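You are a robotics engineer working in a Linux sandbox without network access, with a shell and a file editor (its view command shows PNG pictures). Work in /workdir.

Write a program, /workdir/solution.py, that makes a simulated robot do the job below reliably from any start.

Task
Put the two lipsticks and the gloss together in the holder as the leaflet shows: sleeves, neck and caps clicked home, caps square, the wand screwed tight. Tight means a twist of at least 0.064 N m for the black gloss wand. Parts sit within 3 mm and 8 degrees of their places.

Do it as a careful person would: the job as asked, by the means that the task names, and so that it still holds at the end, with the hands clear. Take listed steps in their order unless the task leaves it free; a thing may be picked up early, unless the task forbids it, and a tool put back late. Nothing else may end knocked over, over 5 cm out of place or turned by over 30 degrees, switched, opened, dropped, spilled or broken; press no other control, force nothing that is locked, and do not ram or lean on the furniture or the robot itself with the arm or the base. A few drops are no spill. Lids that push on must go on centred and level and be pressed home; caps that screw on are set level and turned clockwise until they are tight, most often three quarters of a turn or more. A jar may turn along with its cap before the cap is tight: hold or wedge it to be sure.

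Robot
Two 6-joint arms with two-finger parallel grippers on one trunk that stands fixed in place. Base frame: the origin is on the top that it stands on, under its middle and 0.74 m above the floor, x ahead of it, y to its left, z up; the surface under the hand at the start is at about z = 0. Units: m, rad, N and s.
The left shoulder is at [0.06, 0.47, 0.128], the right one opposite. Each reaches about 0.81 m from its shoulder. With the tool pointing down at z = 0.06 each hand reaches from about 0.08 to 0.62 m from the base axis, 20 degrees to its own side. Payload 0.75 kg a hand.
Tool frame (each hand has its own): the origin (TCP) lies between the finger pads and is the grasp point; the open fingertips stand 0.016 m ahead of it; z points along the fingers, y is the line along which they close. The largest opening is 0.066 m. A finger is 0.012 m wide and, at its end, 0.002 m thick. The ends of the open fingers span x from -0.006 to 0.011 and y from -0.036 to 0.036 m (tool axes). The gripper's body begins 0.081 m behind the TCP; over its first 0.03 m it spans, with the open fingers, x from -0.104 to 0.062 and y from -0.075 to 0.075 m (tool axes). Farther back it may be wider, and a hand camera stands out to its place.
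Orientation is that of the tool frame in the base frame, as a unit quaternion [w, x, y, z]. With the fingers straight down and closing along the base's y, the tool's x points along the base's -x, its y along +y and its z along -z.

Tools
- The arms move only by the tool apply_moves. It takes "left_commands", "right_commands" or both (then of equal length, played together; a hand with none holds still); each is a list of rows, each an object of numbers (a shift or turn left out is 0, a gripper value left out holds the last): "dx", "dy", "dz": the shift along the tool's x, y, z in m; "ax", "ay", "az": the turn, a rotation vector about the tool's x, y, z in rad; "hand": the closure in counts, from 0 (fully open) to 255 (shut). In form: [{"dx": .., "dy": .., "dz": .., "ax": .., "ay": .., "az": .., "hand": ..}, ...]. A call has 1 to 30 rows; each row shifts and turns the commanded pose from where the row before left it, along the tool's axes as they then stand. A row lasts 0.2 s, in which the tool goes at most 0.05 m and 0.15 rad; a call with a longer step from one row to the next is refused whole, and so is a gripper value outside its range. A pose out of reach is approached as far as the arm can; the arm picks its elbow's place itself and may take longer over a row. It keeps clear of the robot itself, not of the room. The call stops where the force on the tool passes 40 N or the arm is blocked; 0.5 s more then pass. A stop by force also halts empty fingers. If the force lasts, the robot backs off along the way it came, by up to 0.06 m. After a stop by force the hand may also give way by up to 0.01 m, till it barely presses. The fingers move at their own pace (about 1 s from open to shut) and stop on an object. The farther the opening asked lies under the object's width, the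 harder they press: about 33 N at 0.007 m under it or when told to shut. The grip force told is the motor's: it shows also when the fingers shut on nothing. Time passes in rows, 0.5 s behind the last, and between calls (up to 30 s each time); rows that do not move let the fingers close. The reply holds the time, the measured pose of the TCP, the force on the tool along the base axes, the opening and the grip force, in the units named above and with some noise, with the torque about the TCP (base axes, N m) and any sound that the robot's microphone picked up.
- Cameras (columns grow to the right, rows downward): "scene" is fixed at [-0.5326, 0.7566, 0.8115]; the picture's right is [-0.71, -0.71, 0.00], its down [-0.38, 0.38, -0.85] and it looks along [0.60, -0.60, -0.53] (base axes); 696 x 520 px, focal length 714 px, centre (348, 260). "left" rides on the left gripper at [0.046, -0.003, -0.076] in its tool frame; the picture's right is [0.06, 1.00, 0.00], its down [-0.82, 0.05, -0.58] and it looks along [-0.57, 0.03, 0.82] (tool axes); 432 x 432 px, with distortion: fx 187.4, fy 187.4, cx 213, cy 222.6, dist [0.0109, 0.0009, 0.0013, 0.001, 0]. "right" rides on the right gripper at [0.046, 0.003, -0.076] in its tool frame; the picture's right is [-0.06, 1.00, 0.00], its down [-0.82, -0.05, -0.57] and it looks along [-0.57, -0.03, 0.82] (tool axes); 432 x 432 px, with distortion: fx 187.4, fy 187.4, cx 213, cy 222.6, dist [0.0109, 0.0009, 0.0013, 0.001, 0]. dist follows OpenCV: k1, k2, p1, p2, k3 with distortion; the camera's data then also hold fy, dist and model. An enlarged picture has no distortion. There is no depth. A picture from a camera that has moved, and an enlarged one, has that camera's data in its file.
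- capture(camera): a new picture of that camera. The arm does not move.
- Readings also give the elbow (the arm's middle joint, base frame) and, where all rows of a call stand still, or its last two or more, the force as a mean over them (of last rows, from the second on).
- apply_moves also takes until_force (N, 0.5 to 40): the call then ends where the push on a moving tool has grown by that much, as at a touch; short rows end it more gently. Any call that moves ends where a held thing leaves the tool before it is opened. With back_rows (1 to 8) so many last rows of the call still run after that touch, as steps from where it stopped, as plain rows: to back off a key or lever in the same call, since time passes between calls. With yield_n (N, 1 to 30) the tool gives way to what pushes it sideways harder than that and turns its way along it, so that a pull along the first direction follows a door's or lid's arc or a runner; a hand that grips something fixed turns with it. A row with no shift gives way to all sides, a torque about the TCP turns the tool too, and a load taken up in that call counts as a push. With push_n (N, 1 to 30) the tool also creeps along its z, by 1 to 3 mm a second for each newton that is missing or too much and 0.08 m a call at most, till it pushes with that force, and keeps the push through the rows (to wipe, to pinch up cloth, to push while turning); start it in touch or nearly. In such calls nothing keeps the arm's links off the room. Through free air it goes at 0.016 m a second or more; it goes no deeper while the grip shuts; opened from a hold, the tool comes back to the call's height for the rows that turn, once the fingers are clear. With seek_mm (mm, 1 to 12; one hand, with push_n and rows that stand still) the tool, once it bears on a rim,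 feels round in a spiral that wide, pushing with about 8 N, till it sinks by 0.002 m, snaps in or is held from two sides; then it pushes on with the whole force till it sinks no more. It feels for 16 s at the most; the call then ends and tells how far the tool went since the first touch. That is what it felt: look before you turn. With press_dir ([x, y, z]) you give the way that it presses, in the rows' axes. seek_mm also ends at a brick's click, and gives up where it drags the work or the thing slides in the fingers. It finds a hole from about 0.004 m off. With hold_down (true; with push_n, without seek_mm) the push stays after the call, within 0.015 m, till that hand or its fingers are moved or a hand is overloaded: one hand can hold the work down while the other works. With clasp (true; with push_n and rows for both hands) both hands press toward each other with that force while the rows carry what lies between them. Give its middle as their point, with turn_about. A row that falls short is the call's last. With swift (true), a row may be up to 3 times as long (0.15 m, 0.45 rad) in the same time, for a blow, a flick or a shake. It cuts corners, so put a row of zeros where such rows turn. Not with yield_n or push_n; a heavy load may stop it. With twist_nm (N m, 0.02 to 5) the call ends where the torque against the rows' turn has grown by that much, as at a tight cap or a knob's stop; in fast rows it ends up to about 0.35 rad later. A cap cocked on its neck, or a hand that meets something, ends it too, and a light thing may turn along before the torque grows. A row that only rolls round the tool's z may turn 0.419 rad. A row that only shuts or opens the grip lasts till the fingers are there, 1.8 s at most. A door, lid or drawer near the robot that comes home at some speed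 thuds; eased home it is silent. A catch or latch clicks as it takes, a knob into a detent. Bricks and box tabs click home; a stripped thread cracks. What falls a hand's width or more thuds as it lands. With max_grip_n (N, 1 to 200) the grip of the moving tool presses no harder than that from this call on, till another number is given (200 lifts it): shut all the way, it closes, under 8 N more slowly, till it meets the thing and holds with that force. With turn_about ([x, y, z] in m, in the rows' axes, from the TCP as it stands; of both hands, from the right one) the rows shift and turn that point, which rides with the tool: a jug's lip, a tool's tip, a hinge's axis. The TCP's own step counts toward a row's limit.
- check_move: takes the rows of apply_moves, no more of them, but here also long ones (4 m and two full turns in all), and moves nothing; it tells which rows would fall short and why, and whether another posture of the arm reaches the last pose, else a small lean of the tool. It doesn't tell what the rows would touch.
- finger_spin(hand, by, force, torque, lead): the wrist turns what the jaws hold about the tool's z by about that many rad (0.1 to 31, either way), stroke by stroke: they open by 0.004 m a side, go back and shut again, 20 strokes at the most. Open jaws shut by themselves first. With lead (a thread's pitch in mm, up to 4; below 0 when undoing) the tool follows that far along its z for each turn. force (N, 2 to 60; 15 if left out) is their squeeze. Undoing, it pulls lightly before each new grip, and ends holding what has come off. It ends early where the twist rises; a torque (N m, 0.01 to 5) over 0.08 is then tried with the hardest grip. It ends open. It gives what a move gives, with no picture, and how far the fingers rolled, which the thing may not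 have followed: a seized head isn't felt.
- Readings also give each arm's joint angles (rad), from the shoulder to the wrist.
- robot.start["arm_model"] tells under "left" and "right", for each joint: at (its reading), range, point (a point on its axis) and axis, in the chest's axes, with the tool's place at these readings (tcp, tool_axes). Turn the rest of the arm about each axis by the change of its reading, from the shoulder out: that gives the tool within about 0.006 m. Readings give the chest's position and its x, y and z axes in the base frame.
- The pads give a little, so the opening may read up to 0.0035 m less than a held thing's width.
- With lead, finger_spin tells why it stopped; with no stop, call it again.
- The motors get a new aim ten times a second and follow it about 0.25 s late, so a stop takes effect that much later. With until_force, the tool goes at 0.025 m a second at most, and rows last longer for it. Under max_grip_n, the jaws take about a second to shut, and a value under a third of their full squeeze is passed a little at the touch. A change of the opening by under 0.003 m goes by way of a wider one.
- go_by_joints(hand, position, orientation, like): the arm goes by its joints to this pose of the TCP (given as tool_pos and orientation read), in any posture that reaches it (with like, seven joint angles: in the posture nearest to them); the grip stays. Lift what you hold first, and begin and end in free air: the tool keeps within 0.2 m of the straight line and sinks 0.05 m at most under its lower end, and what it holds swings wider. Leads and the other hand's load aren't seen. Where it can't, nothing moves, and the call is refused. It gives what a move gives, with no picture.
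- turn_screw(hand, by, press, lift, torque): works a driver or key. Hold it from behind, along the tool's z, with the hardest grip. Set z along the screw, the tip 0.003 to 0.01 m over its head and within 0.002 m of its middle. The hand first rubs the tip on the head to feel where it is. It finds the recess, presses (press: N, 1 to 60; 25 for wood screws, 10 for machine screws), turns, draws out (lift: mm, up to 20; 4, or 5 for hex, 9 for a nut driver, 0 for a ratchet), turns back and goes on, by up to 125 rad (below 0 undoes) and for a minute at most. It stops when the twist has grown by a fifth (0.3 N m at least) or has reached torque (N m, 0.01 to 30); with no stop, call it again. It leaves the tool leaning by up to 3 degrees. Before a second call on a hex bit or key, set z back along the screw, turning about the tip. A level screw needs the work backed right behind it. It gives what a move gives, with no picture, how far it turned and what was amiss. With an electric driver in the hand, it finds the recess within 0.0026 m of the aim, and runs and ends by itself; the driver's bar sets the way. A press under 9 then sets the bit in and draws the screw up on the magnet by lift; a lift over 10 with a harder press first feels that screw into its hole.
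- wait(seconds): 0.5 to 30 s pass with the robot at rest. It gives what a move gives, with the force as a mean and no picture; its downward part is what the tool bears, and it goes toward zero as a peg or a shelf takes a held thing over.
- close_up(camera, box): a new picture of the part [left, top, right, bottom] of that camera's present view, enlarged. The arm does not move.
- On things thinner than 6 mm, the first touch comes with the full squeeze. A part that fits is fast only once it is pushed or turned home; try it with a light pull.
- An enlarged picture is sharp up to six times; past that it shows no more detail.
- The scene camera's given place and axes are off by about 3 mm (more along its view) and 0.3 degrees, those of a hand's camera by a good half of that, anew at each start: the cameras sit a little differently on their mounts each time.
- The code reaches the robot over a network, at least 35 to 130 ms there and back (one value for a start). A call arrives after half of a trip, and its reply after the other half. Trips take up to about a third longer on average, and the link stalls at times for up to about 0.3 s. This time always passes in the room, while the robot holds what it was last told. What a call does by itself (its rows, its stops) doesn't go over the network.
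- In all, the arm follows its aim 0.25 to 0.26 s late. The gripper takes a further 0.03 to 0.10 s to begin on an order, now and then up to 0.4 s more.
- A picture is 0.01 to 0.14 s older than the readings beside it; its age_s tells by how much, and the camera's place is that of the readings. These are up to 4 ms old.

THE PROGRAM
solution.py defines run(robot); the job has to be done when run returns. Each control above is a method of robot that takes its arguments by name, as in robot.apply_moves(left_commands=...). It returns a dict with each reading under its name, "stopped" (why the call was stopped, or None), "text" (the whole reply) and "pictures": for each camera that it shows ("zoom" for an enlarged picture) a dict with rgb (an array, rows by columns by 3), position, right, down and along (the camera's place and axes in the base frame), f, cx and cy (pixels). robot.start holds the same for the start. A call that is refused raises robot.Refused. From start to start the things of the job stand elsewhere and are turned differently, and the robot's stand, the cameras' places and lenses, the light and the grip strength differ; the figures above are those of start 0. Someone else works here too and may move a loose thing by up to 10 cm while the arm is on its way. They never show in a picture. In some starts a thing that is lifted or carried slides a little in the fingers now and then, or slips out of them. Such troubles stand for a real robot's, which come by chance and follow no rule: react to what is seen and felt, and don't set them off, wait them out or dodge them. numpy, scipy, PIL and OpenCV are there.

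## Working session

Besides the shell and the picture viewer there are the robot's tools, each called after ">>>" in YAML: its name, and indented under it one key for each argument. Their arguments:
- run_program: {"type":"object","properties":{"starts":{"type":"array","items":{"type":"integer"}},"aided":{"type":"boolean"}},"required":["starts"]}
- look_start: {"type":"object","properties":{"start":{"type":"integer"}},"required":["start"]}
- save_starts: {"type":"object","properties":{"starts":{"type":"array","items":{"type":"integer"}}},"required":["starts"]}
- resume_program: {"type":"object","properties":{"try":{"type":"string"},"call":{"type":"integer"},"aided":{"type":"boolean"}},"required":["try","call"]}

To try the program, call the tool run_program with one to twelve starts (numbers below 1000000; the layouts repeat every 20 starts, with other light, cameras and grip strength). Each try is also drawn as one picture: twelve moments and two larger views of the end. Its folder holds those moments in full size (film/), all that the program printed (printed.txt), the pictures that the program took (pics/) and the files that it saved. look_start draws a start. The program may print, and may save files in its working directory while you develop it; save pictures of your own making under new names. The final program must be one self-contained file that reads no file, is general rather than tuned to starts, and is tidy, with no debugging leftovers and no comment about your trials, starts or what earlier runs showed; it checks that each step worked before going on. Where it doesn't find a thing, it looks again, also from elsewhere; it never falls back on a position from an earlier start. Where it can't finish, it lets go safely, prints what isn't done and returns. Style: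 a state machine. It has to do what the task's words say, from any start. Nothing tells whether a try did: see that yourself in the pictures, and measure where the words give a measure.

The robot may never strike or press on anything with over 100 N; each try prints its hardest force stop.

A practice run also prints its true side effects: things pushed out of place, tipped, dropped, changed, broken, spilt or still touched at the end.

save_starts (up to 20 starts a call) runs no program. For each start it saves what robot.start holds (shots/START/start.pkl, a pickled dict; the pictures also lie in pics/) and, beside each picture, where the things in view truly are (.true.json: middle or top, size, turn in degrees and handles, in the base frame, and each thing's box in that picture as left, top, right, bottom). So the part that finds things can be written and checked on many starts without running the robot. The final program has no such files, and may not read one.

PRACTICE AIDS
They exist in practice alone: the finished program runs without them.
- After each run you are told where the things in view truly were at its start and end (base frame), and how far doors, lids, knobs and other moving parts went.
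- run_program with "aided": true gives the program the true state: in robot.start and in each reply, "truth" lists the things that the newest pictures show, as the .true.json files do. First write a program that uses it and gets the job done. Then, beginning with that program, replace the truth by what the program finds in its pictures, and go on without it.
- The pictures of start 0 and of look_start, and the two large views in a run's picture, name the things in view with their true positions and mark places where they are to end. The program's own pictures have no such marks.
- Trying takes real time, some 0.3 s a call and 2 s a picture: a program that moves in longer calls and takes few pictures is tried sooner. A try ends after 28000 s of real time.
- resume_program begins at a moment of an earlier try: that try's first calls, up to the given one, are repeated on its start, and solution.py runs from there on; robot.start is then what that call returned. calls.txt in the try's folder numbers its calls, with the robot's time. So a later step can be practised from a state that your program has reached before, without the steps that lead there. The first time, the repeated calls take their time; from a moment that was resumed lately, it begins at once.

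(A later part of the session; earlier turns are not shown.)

```bash
cd /workdir && cat src/a_geometry.py src/b_shapes.py src/b_solids.py
```

```text
"""Puts the two lipsticks and the gloss together in their holder.

The hands' cameras calibrate both arms against the work board and find the parts by fitting
models of them to edges and colours. A state machine then takes the parts in the leaflet's order:
it looks, plans a grasp, picks, stands a part up or passes it on where needed, inserts it and
checks the result.
"""
import copy
import itertools
import re
from collections import Counter
from dataclasses import dataclass, field
from functools import cached_property

import cv2
import numpy as np
from scipy import ndimage
from scipy.spatial.transform import Rotation

MM = 1e-3
DEG = np.pi / 180
UP = np.array([0.0, 0.0, 1.0])


# ---------------------------------------------------------------------------- poses

def dot(a, b):
    return np.einsum("...i,...i", a, b)


def unit(v):
    return v / np.sqrt(dot(v, v) + 1e-24)[..., None]


def turn(vector):
    """The rotation matrix of a rotation vector."""
    return cv2.Rodrigues(np.asarray(vector, float))[0]


def turn_vector(R):
    return Rotation.from_matrix(R).as_rotvec()


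def about_axis(angle, first, second):
    R = np.tile(np.eye(3), np.shape(angle) + (1, 1))
    R[..., first, first] = R[..., second, second] = np.cos(angle)
    R[..., second, first] = np.sin(angle)
    R[..., first, second] = -R[..., second, first]
    return R


def about_z(angle):
    return about_axis(angle, 0, 1)


def about_y(angle):
    return about_axis(angle, 2, 0)


def pose(position=(0, 0, 0), R=np.eye(3)):
    """A pose, or a stack of them."""
    T = np.tile(np.eye(4), np.broadcast_shapes(np.shape(position)[:-1], R.shape[:-2]) + (1, 1))
    T[..., :3, 3], T[..., :3, :3] = position, R
    return T


def inverse(T):
    return np.linalg.inv(T)


def carry(T, points):
    return (np.reshape(points, (-1, 3)) @ T[:3, :3].T + T[:3, 3]).reshape(np.shape(points))


def carry_each(poses, points):
    """The points under each of a stack of poses."""
    return points @ poses[:, :3, :3].transpose(0, 2, 1) + poses[:, None, :3, 3]


def nudged(T, step):
    """The pose shifted and turned along its own axes by six numbers."""
    return T @ pose(step[:3], turn(step[3:6]))


def shifted(T, shift):
    return pose(T[:3, 3] + shift, T[:3, :3])


def between(A, B, share):
    swing = turn_vector(A[:3, :3].T @ B[:3, :3])
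    return pose(A[:3, 3] + share * (B[:3, 3] - A[:3, 3]), A[:3, :3] @ turn(share * swing))


def flat_pose(x, y, yaw):
    return pose((x, y, 0), about_z(yaw))


def distance(A, B):
    return np.linalg.norm(A[:3, 3] - B[:3, 3])


def angle_between(a, b):
    return np.arccos(np.clip(a @ b, -1, 1))


def wrapped(angle, period=2 * np.pi):
    return (angle + period / 2) % period - period / 2


def tool_axes(heading, tilt=0.0):
    """Fingers down, the camera looking along the heading; a tilt swings the fingers that way."""
    return about_z(heading) @ about_y(np.pi - tilt)


# ---------------------------------------------------------------------------- arm geometry

UPPER_ARM, FOREARM, HAND_LENGTH, ELBOW_CRANK = 0.3059, 0.3, 0.1998, 0.196
JOINT_LOW = np.array([-2.0, -1.6, 0.5, -2.4, 0.3, -2.9])
JOINT_HIGH = np.array([2.6, 1.15, 2.9, 2.4, 2.12, 2.9])


class Linkage:
    """Waist, shoulder, elbow, forearm roll, wrist pitch and wrist roll of one arm."""

    def __init__(self, shoulder):
        self.shoulder = np.asarray(shoulder)
        self.sense = -np.sign(shoulder[1])

    def links(self, q):
        """The elbow, the wrist, the forearm's axes and the tool's axes, for joint angles or a stack of them."""
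        q = np.moveaxis(q, -1, 0)
        waist = about_z(self.sense * q[0])
        forearm = waist @ about_y(q[1] + q[2])
        elbow = self.shoulder + UPPER_ARM * (waist @ about_y(q[1] + ELBOW_CRANK))[..., 2]
        tool = forearm @ about_z(self.sense * q[3]) @ about_y(q[4]) @ about_z(self.sense * q[5])
        return elbow, elbow + FOREARM * forearm[..., 2], forearm, tool

    def tool(self, q):
        _, wrist, _, axes = self.links(q)
        return pose(wrist + HAND_LENGTH * axes[..., 2], axes)

    def joints(self, T):
        """The joint angles for a tool pose or a stack of them; out of reach, those of the stretched arm."""
        x, y, z = np.moveaxis(T[..., :3, 3] - HAND_LENGTH * T[..., :3, 2] - self.shoulder, -1, 0)
        span, azimuth, lean = np.sqrt(x * x + y * y + z * z), np.arctan2(y, x), np.arctan2(np.hypot(x, y), z)
        excess = UPPER_ARM ** 2 - FOREARM ** 2
        upper = lean - np.arccos(np.clip((span ** 2 + excess) / (2 * UPPER_ARM * span), -1, 1)) - ELBOW_CRANK
        fore = lean + np.arccos(np.clip((span ** 2 - excess) / (2 * FOREARM * span), -1, 1))
        M = about_y(-fore) @ about_z(-azimuth) @ T[..., :3, :3]
        return np.stack([self.sense * azimuth, upper, fore - upper,
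                         self.sense * np.arctan2(M[..., 1, 2], M[..., 0, 2]), np.arccos(np.clip(M[..., 2, 2], -1, 1)),
                         self.sense * np.arctan2(M[..., 2, 1], -M[..., 2, 0])], -1)

    def torques(self, q, point, force):
        """The joint torques that a force at a point of the hand makes."""
        elbow, wrist, forearm, tool = self.links(q)
        pitch_axis = (forearm @ about_z(self.sense * q[3]))[:, 1]
        axes = np.array([self.sense * UP, forearm[:, 1], forearm[:, 1],
                         self.sense * forearm[:, 2], pitch_axis, self.sense * tool[:, 2]])
        origins = np.array([self.shoulder, self.shoulder, elbow, wrist, wrist, wrist])
        return (np.cross(point - origins, force) * axes).sum(1)

    def weight(self, q):
        """The joint torques of the arm's own weight."""
        elbow, wrist, forearm, tool = self.links(q)
        outward = np.cross(forearm[:, 1], UP)
        load = self.torques(q, wrist + tool @ (-0.01, 0, 0.075), -8.8 * UP)
        load[1:3] += 1.0 * forearm[:, 2] @ outward
        load[1] += 11.6 * (elbow - self.shoulder) @ outward
        return load


# ---------------------------------------------------------------------------- shapes

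GREEN_INSIDE, GREEN_OUTSIDE, PAPER_INSIDE = (-1, 1, 0), (1, -1, 0), (-0.6, 0, 1)
BRIGHT_INSIDE, DARK_INSIDE, RED_INSIDE = (0.3, 0.1, 0.2), (-0.2, -0.2, -0.2), (1, -0.5, -0.5)


def rectangle_edges(x, y, z, size_x, size_y, step, corner, contrast):
    """Rows of point, tangent and contrast round a level rectangle; lengths in mm."""
    rows = []
    for nx, ny in ((1, 0), (0, 1), (-1, 0), (0, -1)):
        half = (size_y if nx else size_x) / 2 - corner
        for s in np.linspace(-half, half, max(2, int(2 * half / step) + 1)):
            point = (x + nx * size_x / 2 - ny * s, y + ny * size_y / 2 + nx * s, z)
            rows.append([*np.multiply(point, MM), -ny, nx, 0, *contrast])
    return rows


def circle_edges(x, y, z, radius, contrast):
    return [[(x + radius * np.cos(a)) * MM, (y + radius * np.sin(a)) * MM, z * MM,
             -np.sin(a), np.cos(a), 0, *contrast] for a in np.arange(12) * np.pi / 6]


class Drawing:
    """Fixed edges with a known change of colour across them; the first rows are the bold ones."""

    def __init__(self, bold, fine=()):
        self.rows = np.array([*bold, *fine], float)
        self.bold = len(bold)

    def edges(self, eye, coarse):
        rows = self.rows[:self.bold] if coarse else self.rows
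        return rows[:, :3], rows[:, 3:6], rows[:, 6:]


def block(x, y, top, size_x, size_y):
    """A box that stands on the table, as its pose and half sizes; lengths in mm."""
    return pose(np.array([x, y, top / 2]) * MM), np.array([size_x, size_y, top]) * MM / 2


BOX_CORNERS = np.array(list(itertools.product((-1, 1), repeat=3)))
BOARD_TOP, HOLDER_TOP = 8 * MM, 30 * MM
BOARD_SLAB = block(0, 0, 8, 240, 540)
BOARD_BLOCKS = [block(0, 182, 24, 34, 116), block(-75, -182, 24, 34, 116), block(5, -152, 24, 30, 30),
                block(80, -215, 70, 28, 28)]
BOARD = Drawing(
    rectangle_edges(0, 0, 7.2, 240, 539.8, 10, 15, GREEN_INSIDE)
    + rectangle_edges(0, 182, 24, 34.1, 116, 6, 4, BRIGHT_INSIDE)
    + rectangle_edges(-75, -182, 24, 34.1, 116, 6, 4, BRIGHT_INSIDE)
    + rectangle_edges(5, -152, 24, 30.1, 30.1, 6, 4, BRIGHT_INSIDE),
    [row for x, y, radius in ((0, 153, 8.45), (0, 211, 8.45), (-75, -153, 6.6), (-75, -211, 6.6), (5, -152, 6.6))
     for row in circle_edges(x, y, 24, radius, DARK_INSIDE)])

HOLDER_ON_BOARD = np.array([-10 * MM, 0, 0])
HOLDER_BLOCK = block(0, 0, 30, 70, 184)
HOLDER_LABELS = pose(np.array([-25, 0, 30]) * MM), np.array([7, 83, 0]) * MM
POCKET_PITCH = 58
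HOLDER = Drawing(
    rectangle_edges(0, 0, 30, 70, 184.2, 4, 4, GREEN_OUTSIDE),
    [row for k, mouth in ((1, 24.1), (0, 24.1), (-1, 21.3))
     for row in rectangle_edges(0, k * POCKET_PITCH, 30, mouth, mouth, 5, 4, DARK_INSIDE)
     + rectangle_edges(-25, k * POCKET_PITCH, 30, 13.2, 47.4, 3, 2, RED_INSIDE)])

LEAFLET_WIDTH, LEAFLET_HEIGHT, LEAFLET_LEAN = 420 * MM, 265 * MM, 0.51
LEAFLET_SLOPE = np.array([LEAFLET_LEAN, 0, 1])
LEAFLET = Drawing(
    [[2 * MM, y, 2 * MM, 0, -1, 0, *PAPER_INSIDE] for y in np.linspace(-0.2, 0.2, 41)]
    + [[*(z * LEAFLET_SLOPE + (0, side * LEAFLET_WIDTH / 2, 0)), *(-side * unit(LEAFLET_SLOPE)), *PAPER_INSIDE]
       for z in np.linspace(0.006, 0.06, 10) for side in (1, -1)])

FINGER_TIP = np.array([3.6, 0, 16]) * MM
FULL_OPENING = 66 * MM


def finger_section(back, opening):
    """The corners of the +y finger's section, that many mm behind its tip: outer, then inner."""
    near, far = 8.5 + 0.2 * back, -1.3 - 0.36 * back
    inner, outer = 0.1 * back, min(2.25 + 0.44 * back, 25)
    corners = np.array([[near, outer], [far, outer], [far, inner], [near, inner]])
    return np.c_[corners, np.full(4, 16 - back)] * MM + (0, opening / 2, 0)


def finger_drawing(opening):
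    """The fingertips' outline as the hand's own camera sees it."""
    tip, root = finger_section(0, opening), finger_section(24, opening)
    rows = []
    for start, end, count in ((root[0], tip[0], 10), (tip[3], tip[2], 5), (tip[2], root[2], 10)):
        for share in np.linspace(0.15, 0.85, count):
            point, tangent = start + share * (end - start), unit(end - start)
            rows.append([*point, *tangent, *DARK_INSIDE])
            rows.append([*point * (1, -1, 1), *tangent * (-1, 1, -1), *DARK_INSIDE])
    return Drawing(rows)


class Solid:
    """A part's shape: sections (bottom, top, width) along z from its foot, in mm, square or round.

    bores are the widths and heights of its openings, slant is the slope of a cut top,
    ridges are the heights of a thread's turns, and lying are the tilts at which it rests on its side.
    """

    def __init__(self, sections, square=False, bores=(), slant=0.0, ridges=(), lying=(90,)):
        self.sections = np.array(sections, float) * MM
        self.square, self.slant, self.rests = square, slant, np.array([0, 180, *lying]) * DEG
        self.length, self.width = self.sections[:, 1].max(), self.sections[:, 2].max()
        rows = [[*(self.sections[-1, 2] / 2 * out + z * MM * UP), *np.cross(UP, out), *out, *out, 3 * MM, 0.5]
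                for z in ridges for out in compass(12)]
        self.texture, flanks = len(rows), []
        for bottom, top, width in self.sections:
            rows += (self.box_rows if square else self.rim_rows)(bottom, top, width / 2)
            heights, step = spaced(bottom, top - slant * width / 2, 5 * MM)
            flanks += [(z, width / 2, side, step) for z in heights for side in (1, -1) if not square]
        for width, z in np.reshape(bores, (-1, 2)) * MM:
            radius, facing = width / 2, UP if z > 0 else -UP
            rows += [[*(radius * out + z * UP), *np.cross(UP, out), *facing, *facing, radius * np.pi / 6, 2.2]
                     for out in compass(12)]
        self.rows, self.flanks = np.array(rows), np.array(flanks).reshape(-1, 4)
        self.skin, self.hull = self.surface(4 * MM), self.surface(12 * MM)
        self.core = np.array([0.3 * width * out + z * UP for bottom, top, width in self.sections if width > 8 * MM
                              for z in spaced(bottom, top - slant * width / 2, 12 * MM)[0] for out in compass(4)])
        self.middle = (self.core[0, 2] + self.core[-1, 2]) / 2 * UP

    @staticmethod
    def box_rows(bottom, top, half):
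        """Rows of point, tangent, both faces' normals, length and weight as an inner edge."""
        rows = []
        for out in compass(4):
            along = np.cross(UP, out)
            places, step = spaced(-half + MM, half - MM, 5 * MM)
            rows += [[*((half - EDGE_ROUNDING) * out + s * along + (z - EDGE_ROUNDING * facing) * UP), *along, *out,
                      *(facing * UP), step, 0.4] for s in places for z, facing in ((bottom, -1), (top, 1))]
            heights, step = spaced(bottom + MM, top - MM, 6 * MM)
            rows += [[*((half - EDGE_ROUNDING) * (out + along) + z * UP), *UP, *out, *along, step, 0.3] for z in heights]
        return rows

    def rim_rows(self, bottom, top, radius):
        rows = []
        for out in compass(12):
            along = np.cross(UP, out)
            rows.append([*(radius * out + bottom * UP), *along, *out, *-UP, radius * np.pi / 6, 0.5])
            rows.append([*(radius * out + (top + self.slant * radius * (out[0] - 1)) * UP),
                         *unit(along + self.slant * along[0] * UP), *out, *unit(UP - (self.slant, 0, 0)),
                         radius * np.pi / 6, 0.5])
        return rows

    def above(self, height):
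        """The same solid, showing only above that height on its axis."""
        upper = copy.copy(self)
        upper.rows, upper.core = self.rows[self.rows[:, 2] > height], self.core[self.core[:, 2] > height]
        upper.flanks = self.flanks[self.flanks[:, 0] > height]
        return upper

    def outline(self, eyes):
        """For eyes in the part's frame: the edges' points, tangents and seen lengths, and which are outline."""
        count = len(eyes)
        sight = unit(eyes[:, None] - self.rows[:, :3])
        first, second = dot(sight, self.rows[:, 6:9]), dot(sight, self.rows[:, 9:12])
        inner = np.minimum(first, second) > 0
        weights = np.clip(8 * np.maximum(first, second), 0, 1) * np.where(inner, self.rows[:, 13], 1)
        weights *= self.rows[:, 12] * np.sqrt(1.0001 - dot(sight, self.rows[:, 3:6]) ** 2)
        points, tangents = (np.broadcast_to(self.rows[:, k:k + 3], sight.shape) for k in (0, 3))
        if not self.square:
            z, radius, side, step = self.flanks.T
            reach = np.maximum(np.hypot(eyes[:, :1], eyes[:, 1:2]), radius)
            bearing = np.arctan2(eyes[:, 1:2], eyes[:, :1]) + side * np.arccos(radius / reach)
            flank = np.stack([radius * np.cos(bearing), radius * np.sin(bearing), np.tile(z, (count, 1))], 2)
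            points = np.concatenate([points, flank], 1)
            tangents = np.concatenate([tangents, np.broadcast_to(UP, flank.shape)], 1)
            weights = np.c_[weights, step * (reach - radius) / np.hypot(reach, eyes[:, 2:] - z)]
            inner = np.c_[inner, np.zeros(flank.shape[:2], bool)]
        if len(self.sections) > 1:
            ray = eyes[:, None] - points
            for bottom, top, width in self.sections:
                for level in (bottom, top):
                    share = (level - points[..., 2]) / (ray[..., 2] + 1e-9)
                    x, y = (points[..., k] + share * ray[..., k] for k in (0, 1))
                    weights *= (share < 1e-4) | (x * x + y * y > (width / 2 - 0.4 * MM) ** 2)
        return points, tangents, weights, ~inner

    def edges(self, eye, coarse):
        points, tangents, weights, outer = (a[0] for a in self.outline(eye[None]))
        seen = (weights > 0.7 * MM) & (outer | (not coarse))
        seen[:self.texture] = False
        return points[seen], tangents[seen], None

    def surface(self, step):
        """Points all over the surface, about that far apart."""
        points = []
        for bottom, top, width in self.sections:
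            ring = compass(8 * int(np.pi * width / step / 8 + 1)) * width / 2
            if self.square:
                ring *= width / 2 / np.abs(ring).max(1, keepdims=True)
            tops = top + self.slant * (ring[:, :1] - width / 2)
            points += [ring + (bottom + share * (tops - bottom)) * UP
                       for share in np.linspace(0, 1, int((top - bottom) / step) + 2)]
            points += [ring[::2] / 2 + z * UP for z in (bottom, top - self.slant * width / 2)]
        return np.vstack(points)

    def clearance(self, points):
        """How far points in the part's frame lie outside it."""
        side = np.abs(points[..., :2]).max(-1) if self.square else np.linalg.norm(points[..., :2], axis=-1)
        gaps = []
        for bottom, top, width in self.sections:
            a, b = side - width / 2, np.abs(points[..., 2] - (bottom + top) / 2) - (top - bottom) / 2
            gaps.append(np.hypot(np.maximum(a, 0), np.maximum(b, 0)) + np.minimum(np.maximum(a, b), 0))
        return np.min(gaps, 0)


def spaced(low, high, step):
    """The middles of equal pieces of a range, and their length."""
    count = max(2, round((high - low) / step))
    return low + (np.arange(count) + 0.5) * (high - low) / count, (high - low) / count


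def compass(count):
    angles = np.arange(count) * 2 * np.pi / count
    return np.stack([np.cos(angles), np.sin(angles), np.zeros(count)], 1)


EDGE_ROUNDING = 0.2 * MM
CASE = Solid([(0, 24, 22)], square=True, bores=[(16.4, 24)])
TUBE = Solid([(0, 66, 19)], square=True, bores=[(12.9, 66)])
SLEEVE = Solid([(0, 48, 15.7)], bores=[(13.5, 48)])
BULLET = Solid([(0, 36, 11.8)], slant=0.62)
CAP = Solid([(0, 51, 22)], square=True, bores=[(17.5, 0)])
NECK = Solid([(0, 8, 12), (8, 12, 18), (12, 22, 12.4)], bores=[(7, 0), (9.9, 22)], ridges=(15, 17.5, 20),
             lying=(70, 90, 105))
WAND = Solid([(0, 10, 5), (10, 54, 3.4), (54, 88, 19)], lying=(83, 90))
```

```bash
cd /workdir && cat src/c_vision.py src/d_calibration.py
```

```text
# ---------------------------------------------------------------------------- pictures

HUES = {  # lines through log(red / green), log(green / blue), once the board's green is at BOARD_HUE
    "ground": [(-0.2, 0.1), (0.12, 0.24), (0.19, 0.37)],
    "plain": [(0.0, 0.02), (0.04, 0.08)],
    "petal": [(0.22, 0.03), (0.42, 0.0), (0.62, -0.1)],
    "garnet": [(0.72, 0.02), (0.9, -0.13), (1.8, -0.45)],
    "coral": [(0.42, 0.32), (0.62, 0.5), (0.95, 1.0)],
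    "gold": [(0.0, 0.55), (0.3, 0.65), (0.42, 1.4)],
}
BOARD_HUE = np.array(HUES["ground"][0])
HUE_ORIGIN, HUE_STEP = -0.6, 0.02


def hue_tables():
    """For each named colour, how likely it is over a grid of hues."""
    grid = HUE_ORIGIN + HUE_STEP * np.stack(np.meshgrid(np.arange(120), np.arange(120)), -1)
    nearness = {}
    for name, line in HUES.items():
        points = np.vstack([np.linspace(a, b, 25) for a, b in itertools.pairwise(line)])
        gap = np.linalg.norm(grid[:, :, None] - points, axis=3).min(2)
        nearness[name] = (0.04 ** 2 + gap ** 2) ** -2
    return {name: (value / sum(nearness.values())).astype(np.float32) for name, value in nearness.items()}


HUE_TABLES = hue_tables()


class View:
    """A picture without distortion, with the pose of its camera."""

    def __init__(self, picture):
        self.focal = picture["f"]
        self.centre = np.array([picture["cx"], picture["cy"]]) - 0.5
        self.rgb = picture["rgb"]
        if picture.get("dist") is not None:
            lens = np.array([[self.focal, 0, self.centre[0]], [0, picture["fy"], self.centre[1]], [0, 0, 1]])
            ideal = np.diag([self.focal, self.focal, 1.0])
            ideal[:2, 2] = self.centre
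            self.rgb = cv2.undistort(self.rgb, lens, np.asarray(picture["dist"]), None, ideal)
        u, _, vt = np.linalg.svd(np.stack([picture["right"], picture["down"], picture["along"]], 1))
        self.pose = pose(picture["position"], u @ vt)
        self.size = np.array(self.rgb.shape[1::-1])
        self.image = cv2.GaussianBlur(self.rgb.astype(np.float32) / 128, (0, 0), 0.6)
        self.hidden = np.zeros(self.rgb.shape[:2], np.uint8)
        self.cast = np.zeros(2)
        self.tints = {}

    def tint(self, colour):
        """How likely each pixel has a named colour."""
        if colour == "black" and colour not in self.tints:
            self.tints[colour] = self.tint("plain") * np.clip(3 - 4 * self.image.mean(2), 0, 1)
        if colour not in self.tints:
            self.tints[colour] = sample(HUE_TABLES[colour], (hues_of(self.image) - self.cast - HUE_ORIGIN) / HUE_STEP)
        return self.tints[colour]

    @cached_property
    def grain(self):
        return grain_of(self.image)

    def from_frame(self, T):
        """The same view, with its pose told in the frame that has the pose T."""
        view = copy.copy(self)
        view.pose = inverse(T) @ self.pose
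        return view

    def reduced(self, point, pixel):
        """The same view, with pixels of at least that size at a point."""
        scale = min(1, np.linalg.norm(self.pose[:3, 3] - point) / self.focal / pixel)
        view = copy.copy(self)
        view.image, view.hidden = (cv2.resize(layer, None, fx=scale, fy=scale, interpolation=cv2.INTER_AREA)
                                   for layer in (self.image, self.hidden))
        view.focal, view.centre, view.size = self.focal * scale, (self.centre + 0.5) * scale - 0.5, self.size * scale
        view.grain, view.tints = grain_of(view.image), {}
        return view

    def pixels(self, points):
        """Where points in the camera's frame show."""
        scale = self.focal / np.maximum(points[..., 2], 1e-3)
        return np.stack([self.centre[k] + scale * points[..., k] for k in (0, 1)], -1)

    def project(self, points):
        return self.pixels(carry(inverse(self.pose), points))

    def ray(self, pixel):
        return self.pose[:3, :3] @ np.append((pixel - self.centre) / self.focal, 1)

    def on_level(self, pixel, height):
        ray = self.ray(pixel)
        return self.pose[:3, 3] + ray * (height - self.pose[2, 3]) / min(ray[2], -1e-3)

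    def shows(self, pixels, border=2):
        wide, high = ((pixels[..., k] >= border) & (pixels[..., k] < self.size[k] - 1 - border) for k in (0, 1))
        return wide & high & (sample(self.hidden, pixels, cv2.INTER_NEAREST) == 0)

    def cover(self, mask, corners):
        """Marks the pixels of a convex body."""
        seen = carry(inverse(self.pose), corners)
        seen = seen[seen[:, 2] > 0.02]
        if len(seen) > 2:
            cv2.fillConvexPoly(mask, cv2.convexHull(np.clip(self.pixels(seen), -8000, 8000).astype(np.int32)), 1)

    def hide(self, bodies, margin):
        """Marks the pixels of convex bodies as hidden, and widens all that is hidden by so many pixels."""
        for corners in bodies:
            self.cover(self.hidden, corners)
        self.hidden = cv2.dilate(self.hidden, cv2.getStructuringElement(cv2.MORPH_ELLIPSE, (2 * margin + 1,) * 2))

    def hide_fingers(self, camera_in_tool, opening, margin, bodies=()):
        """Marks the pixels of the hand's own fingers, and of other bodies, as hidden."""
        self.hidden[:] = 0
        to_camera = inverse(camera_in_tool)
        finger = np.vstack([finger_section(back, opening) for back in (0, 30, 52, 66)])
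        root = np.array([[x, opening / 2 / MM + y, z] for x, z in ((33, -42), (33, -60), (-25, -70))
                         for y in (6, 60)]) * MM
        for points, mirror in itertools.product((finger, root), (1, -1)):
            seen = carry(to_camera, points * (1, mirror, 1))
            corners = np.clip(self.pixels(seen), -8000, 8000).astype(np.int32)
            cv2.fillConvexPoly(self.hidden, cv2.convexHull(corners), 1)
        self.hide(bodies, int(margin * self.focal / 0.1 + 1.5))


def hues_of(image):
    return -np.diff(np.log(image + 0.04), axis=-1)


def grain_of(image, blur=1.4):
    """The edges' strength, up to 1, as a vector at twice the angle of their normal."""
    image = np.sqrt(cv2.GaussianBlur(image, (0, 0), 0.5) + 0.03)
    x, y = cv2.Sobel(image, -1, 1, 0) / 8, cv2.Sobel(image, -1, 0, 1) / 8
    xx, yy, xy = dot(x, x), dot(y, y), dot(x, y)
    strength = xx + yy + 0.012 ** 2
    return cv2.GaussianBlur(np.dstack([(xx - yy) / strength, 2 * xy / strength]), (0, 0), blur)


def sample(image, pixels, method=cv2.INTER_LINEAR):
    """The image's values at an array of pixels."""
    flat = np.asarray(pixels, np.float32).reshape(-1, 2)
    grid = np.resize(flat, (len(flat) // 1024 + 1, 1024, 2)) if len(flat) else np.zeros((1, 1, 2), np.float32)
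    values = cv2.remap(image, grid, None, method, borderMode=cv2.BORDER_REPLICATE)
    return values.reshape(-1, *image.shape[2:])[:len(flat)].reshape(np.shape(pixels)[:-1] + image.shape[2:])


class Match:
    """The edges of a shape, each tied to the best edge in the picture within reach pixels."""

    def __init__(self, view, shape, T, reach, masked=True):
        self.view = view
        points, tangents, contrast = shape.edges(inverse(T)[:3, 3], reach > 8)
        seen = carry(T, points)
        pixels = view.pixels(seen)
        inside = (seen[:, 2] > 0.03) & ((pixels > 3) & (pixels < view.size - 4)).all(1)
        if masked:
            inside &= view.shows(pixels)
        points, tangents, pixels = points[inside], tangents[inside], pixels[inside]
        along = unit(view.pixels(carry(T, points + MM * tangents)) - pixels)
        normals = np.stack([-along[:, 1], along[:, 0]], 1)
        steps = np.arange(-reach - 1, reach + 1.1, 0.5)
        line = pixels[:, None] + steps[:, None] * normals[:, None]
        profile = sum(sample(view.image, line + k * along[:, None], cv2.INTER_CUBIC) for k in (-1, 0, 1)) / 3
        change = profile[:, :-4] - profile[:, 4:]
        strength = np.linalg.norm(change, axis=2) if contrast is None else (change * contrast[inside, None]).sum(2)
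        peaks = (strength[:, 1:-1] >= strength[:, :-2]) & (strength[:, 1:-1] > strength[:, 2:])
        if masked:
            peaks &= view.shows(line[:, 3:-3])
        merit = peaks * strength[:, 1:-1] * np.exp(-0.5 * (steps[3:-3] / (0.8 * reach)) ** 2)
        best = merit.argmax(1) + 1
        before, peak, after = (strength[np.arange(len(best)), best + k] for k in (-1, 0, 1))
        offset = steps[best + 2] + 0.25 * (before - after) / np.minimum(before - 2 * peak + after, -1e-6)
        found = (merit.max(1) > 0.02) & (peak > 0.04)
        self.expected = len(points)
        self.points, self.normals = points[found], normals[found]
        self.targets = (pixels + offset[:, None] * normals)[found]

    def misses(self, T):
        return ((self.targets - self.view.pixels(carry(T, self.points))) * self.normals).sum(1)

    def agreement(self, T):
        """The share of the expected edges that lie where the pose puts them."""
        return (np.abs(self.misses(T)) < 1.2).sum() / max(self.expected, 20)


def adjust(match, place, x, prior, reaches, noise=1.0):
    """Fits the numbers x so that the poses place(x) put the matched edges where they show.

    match(poses, reach) ties the edges to the picture; prior is the mean and information of x.
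    Returns x, its information and each match's agreement.
    """
    mean, known = prior
    for reach in reaches:
        matches = match(place(x), reach)

        def misses(y):
            return np.concatenate([m.misses(T) for m, T in zip(matches, place(y))])

        miss = misses(x)
        slopes = np.stack([miss - misses(x + 1e-5 * e) for e in np.eye(len(x))], 1) / 1e-5
        step = np.zeros(len(x))
        for scale in (0.6, 0.35, 0.25, 0.25):
            weights = (1 + ((miss - slopes @ step) / (scale * reach)) ** 2) ** -2 / (noise * reach / 3) ** 2
            information = known + slopes.T @ (slopes * weights[:, None])
            step = np.linalg.solve(information, slopes.T @ (weights * miss) + known @ (mean - x))
        x = x + step
    return x, information, [m.agreement(T) for m, T in zip(matches, place(x))]


def about_zero(*doubts):
    """A prior for adjust: numbers near zero, each with its doubt."""
    return np.zeros(len(doubts)), np.diag(np.array(doubts) ** -2.0)


def greenness(view):
    """1 on the board's green, -1 on other colours and 0 where it is too dark or hidden to tell."""
    red, green, blue = np.moveaxis(np.log(view.image + 0.05), 2, 0)
    lit = (view.image.max(2) > 0.42) & (view.hidden == 0)
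    return (np.clip((green - red - 0.07) / 0.04, -1, 1) * lit).astype(np.float32)


def find_board(views):
    """The x, y and yaw at which the board best covers the green in the views."""
    cell = 4 * MM
    grid = np.stack(np.meshgrid(np.arange(-0.1, 0.75, cell), np.arange(-0.6, 0.6, cell), [BOARD_TOP],
                                indexing="ij"), -1)[:, :, 0]
    evidence = np.zeros(grid.shape[:2], np.float32)
    for view in views:
        pixels = view.project(grid)
        evidence += sample(greenness(view), pixels) * view.shows(pixels)
    span = np.arange(-75, 76) * cell
    local = np.stack(np.meshgrid(span[30:-30], span, [0], indexing="ij"), -1)[:, :, 0]
    best = (-np.inf,)
    for yaw in np.arange(-20, 21, 2) * DEG:
        turned = np.abs(local @ about_z(yaw))[..., :2]
        on_board = (turned < BOARD_SLAB[1][:2]).all(-1) & (turned > HOLDER_BLOCK[1][:2]).any(-1)
        scores = cv2.matchTemplate(evidence, on_board.astype(np.float32), cv2.TM_CCORR)
        _, score, _, (column, row) = cv2.minMaxLoc(scores)
        best = max(best, (score, *grid[row + 45, column + 75, :2], yaw))
    return np.array(best[1:])


# ---------------------------------------------------------------------------- calibration

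ARM_DOUBT = np.r_[np.array([1.2, 0.6, 0.8, 2.2, 1.5, 2.2]) * DEG,  # joint offsets
                  np.array([0.08, 0.3, 0.8, 0.8]) * DEG,  # bending per N m, shoulder to wrist
                  [1.6 * MM] * 3, [0.2 * DEG] * 3]  # the camera's seat
VIEW_DOUBT = np.r_[[0.35 * MM] * 3, [0.07 * DEG] * 3]
USUAL_LOAD = np.array([6.0, 3.6, 0, 0])
BOARD_SAMPLES = np.array(list(itertools.product(np.linspace(-0.11, 0.11, 8), np.linspace(-0.26, 0.26, 18), [BOARD_TOP])))


class Calibration:
    """A running estimate of the board's and the holder's places and of both arms' errors."""

    BOARD, HOLDER = np.arange(3), np.arange(3, 6)
    ARMS = {"left": np.arange(6, 22), "right": np.arange(22, 38)}

    def __init__(self):
        self.x = np.zeros(38)
        self.covariance = np.diag(np.r_[np.ones(6), ARM_DOUBT, ARM_DOUBT] ** 2)
        self.greens = {name: [] for name in self.ARMS}

    @property
    def board(self):
        return flat_pose(*self.x[self.BOARD])

    @property
    def holder(self):
        return flat_pose(*self.x[self.HOLDER])

    def errors(self, arm):
        return self.x[self.ARMS[arm.name]]

    def place_board(self, place):
        """Starts anew from a rough place of the board, with the holder on it."""
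        self.x[self.BOARD] = place
        self.x[self.HOLDER] = *carry(self.board, HOLDER_ON_BOARD)[:2], place[2]
        self.covariance[:6] = self.covariance[:, :6] = 0
        self.loosen(10 * MM)

    def loosen(self, shift):
        """Allows for a move of the board by about that much."""
        doubt = np.diag([shift, shift, shift / 0.25]) ** 2
        self.covariance[:6, :6] += np.kron([[1, 1], [1, 1.001]], doubt)

    @staticmethod
    def true_tool(arm, q, errors):
        bending = np.r_[0, errors[6:10] * (arm.linkage.weight(q)[1:5] - USUAL_LOAD), 0]
        return arm.linkage.tool(q + errors[:6] + bending)

    def update(self, arm, view, q, bodies):
        """Learns from a picture taken at the joint readings q and sets the view's pose.

        Returns how well the board's and the holder's edges agree with the picture.
        """
        used = np.r_[self.BOARD, self.HOLDER, self.ARMS[arm.name]]
        mean = np.r_[self.x[used], np.zeros(6)]
        doubt = self.covariance[np.ix_(used, used)]
        known = np.diag(np.r_[np.zeros(len(used)), VIEW_DOUBT ** -2])
        known[:-6, :-6] = np.linalg.inv(doubt)
        shapes = (BOARD, HOLDER, finger_drawing(arm.opening))

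        def camera(x):
            return nudged(self.true_tool(arm, q, x[6:22]) @ nudged(arm.mount, x[16:22]), x[22:])

        def place(x):
            seen = inverse(camera(x))
            return seen @ flat_pose(*x[:3]), seen @ flat_pose(*x[3:6]), inverse(nudged(arm.mount, x[16:22]))

        def match(poses, reach):
            return [Match(view, BOARD, poses[0], reach), Match(view, HOLDER, poses[1], reach),
                    Match(view, shapes[2], poses[2], min(reach, 8), masked=False)]

        def middle(x):
            return view.pixels(carry(place(x)[1], HOLDER_TOP * UP))

        slopes = np.stack([middle(mean + 1e-5 * e) - middle(mean) for e in np.eye(len(mean))], 1) / 1e-5
        spread = np.sqrt(np.trace(slopes @ np.linalg.solve(known, slopes.T)))
        reaches = [r for r in (30, 24, 18, 14, 10) if r < 3 * spread] + [7, 5, 4, 3, 3]
        view.pose = camera(mean)
        view.hide_fingers(nudged(arm.mount, mean[16:22]), arm.opening, 2.5 * MM, bodies)
        x, information, agreement = adjust(match, place, mean, (mean, known), reaches)
        view.pose = camera(x)
        gain = self.covariance[:, used] @ known[:-6, :-6]
        self.x = self.x + gain @ (x - mean)[:-6]
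        self.covariance -= gain @ (doubt - np.linalg.inv(information)[:-6, :-6]) @ gain.T
        view.hide_fingers(nudged(arm.mount, x[16:22]), arm.opening, 0.5 * MM)
        self.balance(view, self.greens[arm.name])
        return agreement

    def balance(self, view, greens):
        """Sets a view's colour cast from the board's green in that camera's pictures so far."""
        pixels = view.project(carry(self.board, BOARD_SAMPLES))
        pixels = pixels[view.shows(pixels) & (sample(greenness(view), pixels) > 0)]
        greens.extend(hues_of(sample(view.image, pixels)))
        if greens:
            view.cast = np.median(greens, 0) - BOARD_HUE
```

```bash
cd /workdir && cat src/e_arm.py src/f_scene.py
```

```text
# ---------------------------------------------------------------------------- arms

SAG = np.array([0, 0.2, 0.1, 0.5, 0.25, 0]) * DEG  # per N m of the arm's weight
FRICTION = np.array([0.16, 0.42, 0.38, 0.12, 0.21, 0.12]) * DEG
LOAD_FRICTION = np.array([0, 0.105, 0, 0, 0, 0]) * DEG  # per N m
STIFFNESS = np.array([55, 265, 227, 10.4, 37, 10.4])  # N m per rad
FINE = 0.12 * DEG  # a joint is not driven against its friction for less
SCATTER = 0.25 * DEG  # of where a joint comes to rest
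PICTURE_SIZE = 432


class Stopped(Exception):
    """The robot ended a move early."""


class Arm:
    """One arm, steered in true poses, with its joints' sag and friction allowed for."""

    def __init__(self, robot, name, calibration, sounds):
        self.robot, self.name, self.calibration, self.sounds = robot, name, calibration, sounds
        model = robot.start["arm_model"][name]
        chest = np.array(robot.start["chest position"])
        self.linkage = Linkage(np.round(chest, 3) + model["point"][1])
        self.side = np.sign(self.linkage.shoulder[1])
        u, _, vt = np.linalg.svd(np.array(model["tool_axes"]).T)
        self.lens = View(robot.start["pictures"][name])
        self.mount = inverse(pose(chest + model["tcp"], u @ vt)) @ self.lens.pose
        self.trim = np.eye(4)  # what the last picture showed beyond the calibration
        self.failures = []  # joint angles at which a move went wrong
        self.read(robot.start)
        self.anchor()

    def read(self, reply):
        w, *xyz = reply[f"{self.name}_orientation"]
        self.q = self.linkage.joints(pose(reply[f"{self.name}_tool_pos"], Rotation.from_quat([*xyz, w]).as_matrix()))
        self.opening = reply[f"{self.name}_width"]
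        self.sounds += re.findall(r"snap|pop", str(reply.get("heard", "")))

    def anchor(self):
        """Takes note that the robot now holds the arm where it is."""
        self.aim = self.q - self.rest_band(self.q)[0]

    @property
    def tool(self):
        return self.trim @ self.calibration.true_tool(self, self.q, self.calibration.errors(self))

    @property
    def offsets(self):
        return self.calibration.errors(self)[:6]

    @property
    def camera_in_tool(self):
        return nudged(self.mount, self.calibration.errors(self)[10:])

    def joints(self, T):
        """The readings at which the tool truly has that pose."""
        q = self.linkage.joints(inverse(self.trim) @ T) - self.offsets
        q[1:5] -= self.calibration.errors(self)[6:10] * (self.linkage.weight(q)[1:5] - USUAL_LOAD)
        return q

    def rest_band(self, q):
        """The middle and half width of the range, off their aim, in which the joints come to rest."""
        load = self.linkage.weight(q)
        return SAG * load, FRICTION + LOAD_FRICTION * np.abs(load)

    def rows_to(self, aim):
        """The rows that take the commanded pose to that of these joint angles."""
        for count in itertools.count(int(np.abs(aim - self.aim).max() / 0.145) + 1):
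            poses = self.linkage.tool(np.linspace(self.aim, aim, count + 1))
            steps = inverse(poses[:-1]) @ poses[1:]
            steps = np.c_[steps[:, :3, 3], turn_vector(steps[:, :3, :3])]
            if (np.linalg.norm(steps.reshape(-1, 2, 3), axis=2) < (0.049, 0.148)).all():
                self.aim = aim
                return [dict(zip(("dx", "dy", "dz", "ax", "ay", "az"), step)) for step in steps.tolist()]

    def send(self, rows, **options):
        for k in range(0, len(rows), 30):
            reply = self.robot.apply_moves(**{f"{self.name}_commands": rows[k:k + 30]}, **options)
            self.read(reply)
            if reply["stopped"] or "out of reach" in reply["text"]:
                self.anchor()
                raise Stopped(reply["stopped"] or "a pose is out of reach")

    def follow(self, path, learn=True):
        """Runs through a list of joint readings, and learns from where it ends."""
        rows, last, expected, lean = [], self.q, self.q, 0
        for q in path:
            sag, friction = self.rest_band(q)
            lean = np.clip(lean + (q - last) / FINE, -1, 1)
            aim = q - sag + friction * lean
            expected = np.clip(expected, aim + sag - friction, aim + sag + friction)
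            rows += self.rows_to(aim)
            last = q
        self.send(rows)
        if learn:
            miss = self.q - expected
            self.aim = self.aim + miss - 0.65 * miss.clip(-SCATTER, SCATTER)

    def move(self, goal, step=0.012):
        """Goes to a pose in a straight line, easing in and out."""
        start = self.tool
        swing = np.linalg.norm(turn_vector(start[:3, :3].T @ goal[:3, :3]))
        count = int(1.5 * max(distance(start, goal) / step, swing / 0.12)) + 1
        shares = (1 - np.cos(np.linspace(0, np.pi, count + 1)[1:])) / 2
        self.follow([self.joints(between(start, goal, share)) for share in shares])

    def eased(self, path, step=0.04):
        """Joint readings along a path, one for each row, easing in and out."""
        path = np.array(path)
        shifts = np.linalg.norm(np.diff(self.linkage.tool(path)[:, :3, 3], axis=0), axis=1)
        rows = np.r_[0, np.maximum(shifts / step, np.abs(np.diff(path, axis=0)).max(1) / 0.12).cumsum()]
        shares = np.linspace(0, 1, int(np.ceil(1.25 * rows[-1])) + 1)[1:]
        shares -= np.sin(2 * np.pi * shares) / (8 * np.pi)
        return np.stack([np.interp(shares * rows[-1], rows, column) for column in path.T], 1)

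    def miss(self, goal, point):
        """How far a point of the hand, or one a finger's length from it, is off its place."""
        error = inverse(goal) @ self.tool
        return max(np.linalg.norm(carry(error, point) - point), 0.05 * np.linalg.norm(turn_vector(error[:3, :3])))

    def settle(self, goal, tolerance, point=FINGER_TIP, tries=3):
        """Corrects the pose in free air till a point of the hand is that near to its place."""
        for _ in range(tries):
            if self.miss(goal, point) > tolerance:
                self.follow([self.joints(goal)])

    def press(self, point, force):
        """Adds a downward force at a point of the hand, without shifting the hand sideways."""
        self.send(self.rows_to(self.aim + self.linkage.torques(self.q, point, -force * UP) / STIFFNESS))

    def rest(self):
        """Takes the drive off the joints, so that they do not creep on."""
        self.follow([self.q], learn=False)

    def feel_for_hole(self, way):
        """Feels round on the rim that the held part bears on, and pushes it that way where it passes."""
        self.read(self.robot.apply_moves(**{f"{self.name}_commands": [{"dz": 0}] * 5}, push_n=12, seek_mm=3,
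                                         press_dir=(way @ self.tool[:3, :3]).tolist()))
        self.anchor()

    def roll(self, angle, count, **options):
        """Turns the wrist alone, clockwise, in so many rows; false if a twist given as an option ends that."""
        self.aim = self.aim + self.linkage.sense * angle * np.eye(6)[5]
        try:
            self.send([{"az": angle / count}] * count, **options)
        except Stopped as stop:
            if "torque grew" not in str(stop):
                raise
            return False
        return True

    def set_opening(self, opening, force=200):
        self.send([{"hand": int(round(255 * np.clip(1 - opening / FULL_OPENING, 0, 1)))}], max_grip_n=force)

    def photograph(self, bodies, box=(0, 0, PICTURE_SIZE, PICTURE_SIZE)):
        """A view from the hand's camera, placed by the board where the bodies don't hide it."""
        view = View(self.robot.close_up(camera=self.name, box=[int(b) for b in box])["pictures"]["zoom"])
        return self.place_view(view, bodies)

    def place_view(self, view, bodies=()):
        q = self.linkage.joints(view.pose @ inverse(self.mount))
        view.agreement = self.calibration.update(self, view, q, bodies)
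        view.board = self.calibration.board
        self.trim = view.pose @ inverse(self.calibration.true_tool(self, q, self.calibration.errors(self)) @ self.camera_in_tool)
        return view

    def zoom_at(self, points, bodies, least=36):
        """An enlarged view of some points, of at least so many pixels round them."""
        pixels = self.lens.pixels(carry(inverse(self.tool @ self.camera_in_tool), points))
        half = int(np.clip(np.ptp(pixels, axis=0).max() / 2 + least / 3, least, 120))
        middle = ((pixels.min(0) + pixels.max(0)) // 2).clip(half, PICTURE_SIZE - half)
        return self.photograph(bodies, (*(middle - half), *(middle + half)))


# ---------------------------------------------------------------------------- the scene

CELL = 3 * MM
POSTS = [(0, 0, 0.052, 0.11), (0, 0, 0.025, 0.6),  # the robot's trunk and shoulders: x, y, radius and height
         *((0.06, y, radius, height) for y in (0.47, -0.47) for radius, height in ((0.105, 0.01), (0.072, 0.2)))]
CLUTTER_HEIGHT = 35 * MM
COLOURLESS = ("plain", "black")
SEATS = {  # in mm: the height of a part's foot in its seat, and how far it goes down to get there
    CASE: (18, 12), TUBE: (18, 12), SLEEVE: (24, 18), BULLET: (52, 20), CAP: (42, 46), NECK: (76, 8), WAND: (38, 60)}
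CLICKING = (SLEEVE, CAP, NECK)
WAND_STAND = pose(np.array([80, -215, 16]) * MM)


@dataclass(eq=False)
class Part:
    name: str
    solid: Solid
    colour: str
    pocket: int  # counted from the holder's middle toward its left
    pose: np.ndarray = None  # of its foot, None while it is held or lost
    views: list = field(default_factory=list)  # those that show it at this pose
    rival: np.ndarray = None  # a pose with the ends changed over that the views allow as well
    socket: np.ndarray = None  # the pose of the socket that it stands in, if any

    @property
    def middle(self):
        return carry(self.pose, self.solid.middle)

    @property
    def hull(self):
        return carry(self.pose, self.solid.hull)

    @property
    def depth(self):
        """How far it goes into or over what is under it."""
        return SEATS[self.solid][1] * MM

    @property
    def sunk(self):
        """How much of it its socket hides."""
        return {CAP: 0, WAND: WAND.sections[-1, 0]}.get(self.solid, self.depth)

    def put(self, T, socket=None):
        self.pose, self.views, self.rival, self.socket = T, [], None, socket


def leaflet_parts():
    """The parts, in the leaflet's order."""
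    return [Part("garnet case", CASE, "garnet", 1), Part("petal case", CASE, "petal", 0),
            Part("gloss tube", TUBE, "coral", -1),
            Part("gold sleeve", SLEEVE, "gold", 1), Part("silver sleeve", SLEEVE, "plain", 0),
            Part("garnet bullet", BULLET, "garnet", 1), Part("petal bullet", BULLET, "petal", 0),
            Part("garnet cap", CAP, "garnet", 1), Part("petal cap", CAP, "petal", 0),
            Part("wiper neck", NECK, "plain", -1), Part("gloss wand", WAND, "black", -1)]


def box_clearance(box, points):
    T, half = box
    gap = np.abs(carry(inverse(T), points)) - half
    return np.linalg.norm(np.maximum(gap, 0), axis=-1) + np.minimum(gap.max(-1), 0)


def post_clearance(points):
    return np.min([np.maximum(np.hypot(points[..., 0] - x, points[..., 1] - y) - radius, points[..., 2] - height)
                   for x, y, radius, height in POSTS], 0)


class Scene:
    """The fixed things on the table and the parts' last known places."""

    def __init__(self, calibration, parts):
        self.calibration, self.parts = calibration, parts
        self.leaflet = None
        self.clutter = np.zeros(2), np.ones((1, 1))

    @property
    def blocks(self):
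        board, holder = self.calibration.board, self.calibration.holder
        return [(board @ T, half) for T, half in [BOARD_SLAB, *BOARD_BLOCKS]] + [(holder @ HOLDER_BLOCK[0], HOLDER_BLOCK[1])]

    def floor(self, points):
        """The height of the table, the board or a block under points."""
        x, y = points[..., 0].copy(), points[..., 1].copy()
        level = np.zeros(x.shape)
        for T, half in self.blocks:
            wide, long = (np.abs(a * x + b * y + c) < size for (a, b, _, c), size in zip(inverse(T), half[:2]))
            level[wide & long] = 2 * half[2]
        return level

    def leaflet_clearance(self, points):
        x, y, z = np.moveaxis(carry(inverse(self.leaflet), points), -1, 0)
        before = (LEAFLET_LEAN * z - x) / np.hypot(1, LEAFLET_LEAN)
        return np.maximum(np.maximum(before, np.abs(y) - LEAFLET_WIDTH / 2), z - LEAFLET_HEIGHT)

    def clutter_gap(self, points):
        """How far points lie, seen from above, from the large things beside the board."""
        corner, gaps = self.clutter
        return sample(gaps, (points[..., 1::-1] - corner[::-1]) / CELL)

    def others(self, part=None):
        return [other for other in self.parts if other is not part and other.pose is not None]

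    def clearance(self, points, skip=None, floor=True):
        """How far points lie from all things but the skipped part; the clutter is soft and never quite in the way."""
        gaps = [self.leaflet_clearance(points), post_clearance(points)]
        gaps += [box_clearance(box, points) for box in self.blocks[not floor:]] + [points[..., 2]] * floor
        gaps += [part.solid.clearance(carry(inverse(part.pose), points)) for part in self.others(skip)]
        gaps += [np.maximum(self.clutter_gap(points), points[..., 2] - CLUTTER_HEIGHT).clip(2 * MM)]
        return np.min(gaps, 0)

    def seat(self, part):
        return self.calibration.holder @ pose((0, part.pocket * POCKET_PITCH * MM, SEATS[part.solid][0] * MM))

    def in_seat(self, part, T):
        """Whether the part, at that pose, is at least half way into its seat."""
        return distance(T, self.seat(part)) < part.depth / 2

    def vacant(self, part, T):
        """Whether the part can have that pose without lying in another thing."""
        core = carry(T, part.solid.core)
        return min(self.leaflet_clearance(core).min(), post_clearance(core * (1, 1, 0)).min()) > 0 and all(
            other.solid.clearance(carry(inverse(other.pose), core)).min() > 0
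            and part.solid.clearance(carry(inverse(T) @ other.pose, other.solid.core)).min() > 0
            for other in self.others(part))

    def lookalikes(self, view, colour):
        """The pixels of fixed things that share a part's colour."""
        mask = np.zeros(view.hidden.shape, np.uint8)
        view.cover(mask, carry(self.leaflet, [z * LEAFLET_SLOPE + (0, y, 0) for z in np.linspace(0, LEAFLET_HEIGHT, 6)
                                              for y in np.linspace(-0.5, 0.5, 9) * LEAFLET_WIDTH]))
        for x, y, radius, height in POSTS if colour in COLOURLESS else []:
            view.cover(mask, np.vstack([radius * compass(12) + (x, y, z) for z in (0, min(height, 0.12))]))
        labels = self.calibration.holder @ HOLDER_LABELS[0], HOLDER_LABELS[1]
        for T, half in self.blocks[1:] if colour == "plain" else [labels]:
            view.cover(mask, carry(T, BOX_CORNERS * half))
        return cv2.dilate(mask, np.ones((5, 5), np.uint8))

    def rested(self, solid, poses):
        """The poses moved up or down till the solid lies on what is under it."""
        points = carry_each(poses, solid.hull)
        poses = poses.copy()
        poses[:, 2, 3] += (self.floor(points) - points[..., 2]).max(1)
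        return poses

    def find_leaflet(self, views):
        """Places the leaflet by the border between its paper and the table."""
        board = self.calibration.board
        border = LEAFLET.rows[:, :3]
        inward = 3 * MM * np.where(LEAFLET.rows[:, 3:4] == 0, LEAFLET_SLOPE, -np.sign(border) * (0, 1, 0))

        def contrast(place):
            T = board @ flat_pose(*place)
            total = 0
            for view in views:
                inside, outside = view.project(carry(T, [border + inward, border - inward]))
                paper = sample(view.tint("plain"), inside) * sample(view.tint("ground"), outside)
                total += (paper * view.shows(inside)).sum()
            return total

        place = (0.15, 0, 0)
        for xs, ys, yaws in ((np.arange(-0.03, 0.12, 0.003), [0], np.arange(-6, 7, 1.5) * DEG),
                             ([0], np.arange(-0.2, 0.2, 0.004), [0])):
            along = about_z(place[2])[:2, :2]
            place = max((place + np.r_[along @ (x, y), yaw] for x in xs for y in ys for yaw in yaws), key=contrast)
        start = board @ flat_pose(*place)
        x, _, _ = adjust(lambda poses, reach: [Match(v, LEAFLET, T, reach) for v, T in zip(views, poses)],
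                         lambda x: [inverse(v.pose) @ start @ flat_pose(*x) for v in views],
                         np.zeros(3), about_zero(5 * MM, 5 * MM, 2 * DEG), (6, 4, 3))
        self.leaflet = start @ flat_pose(*x)
```

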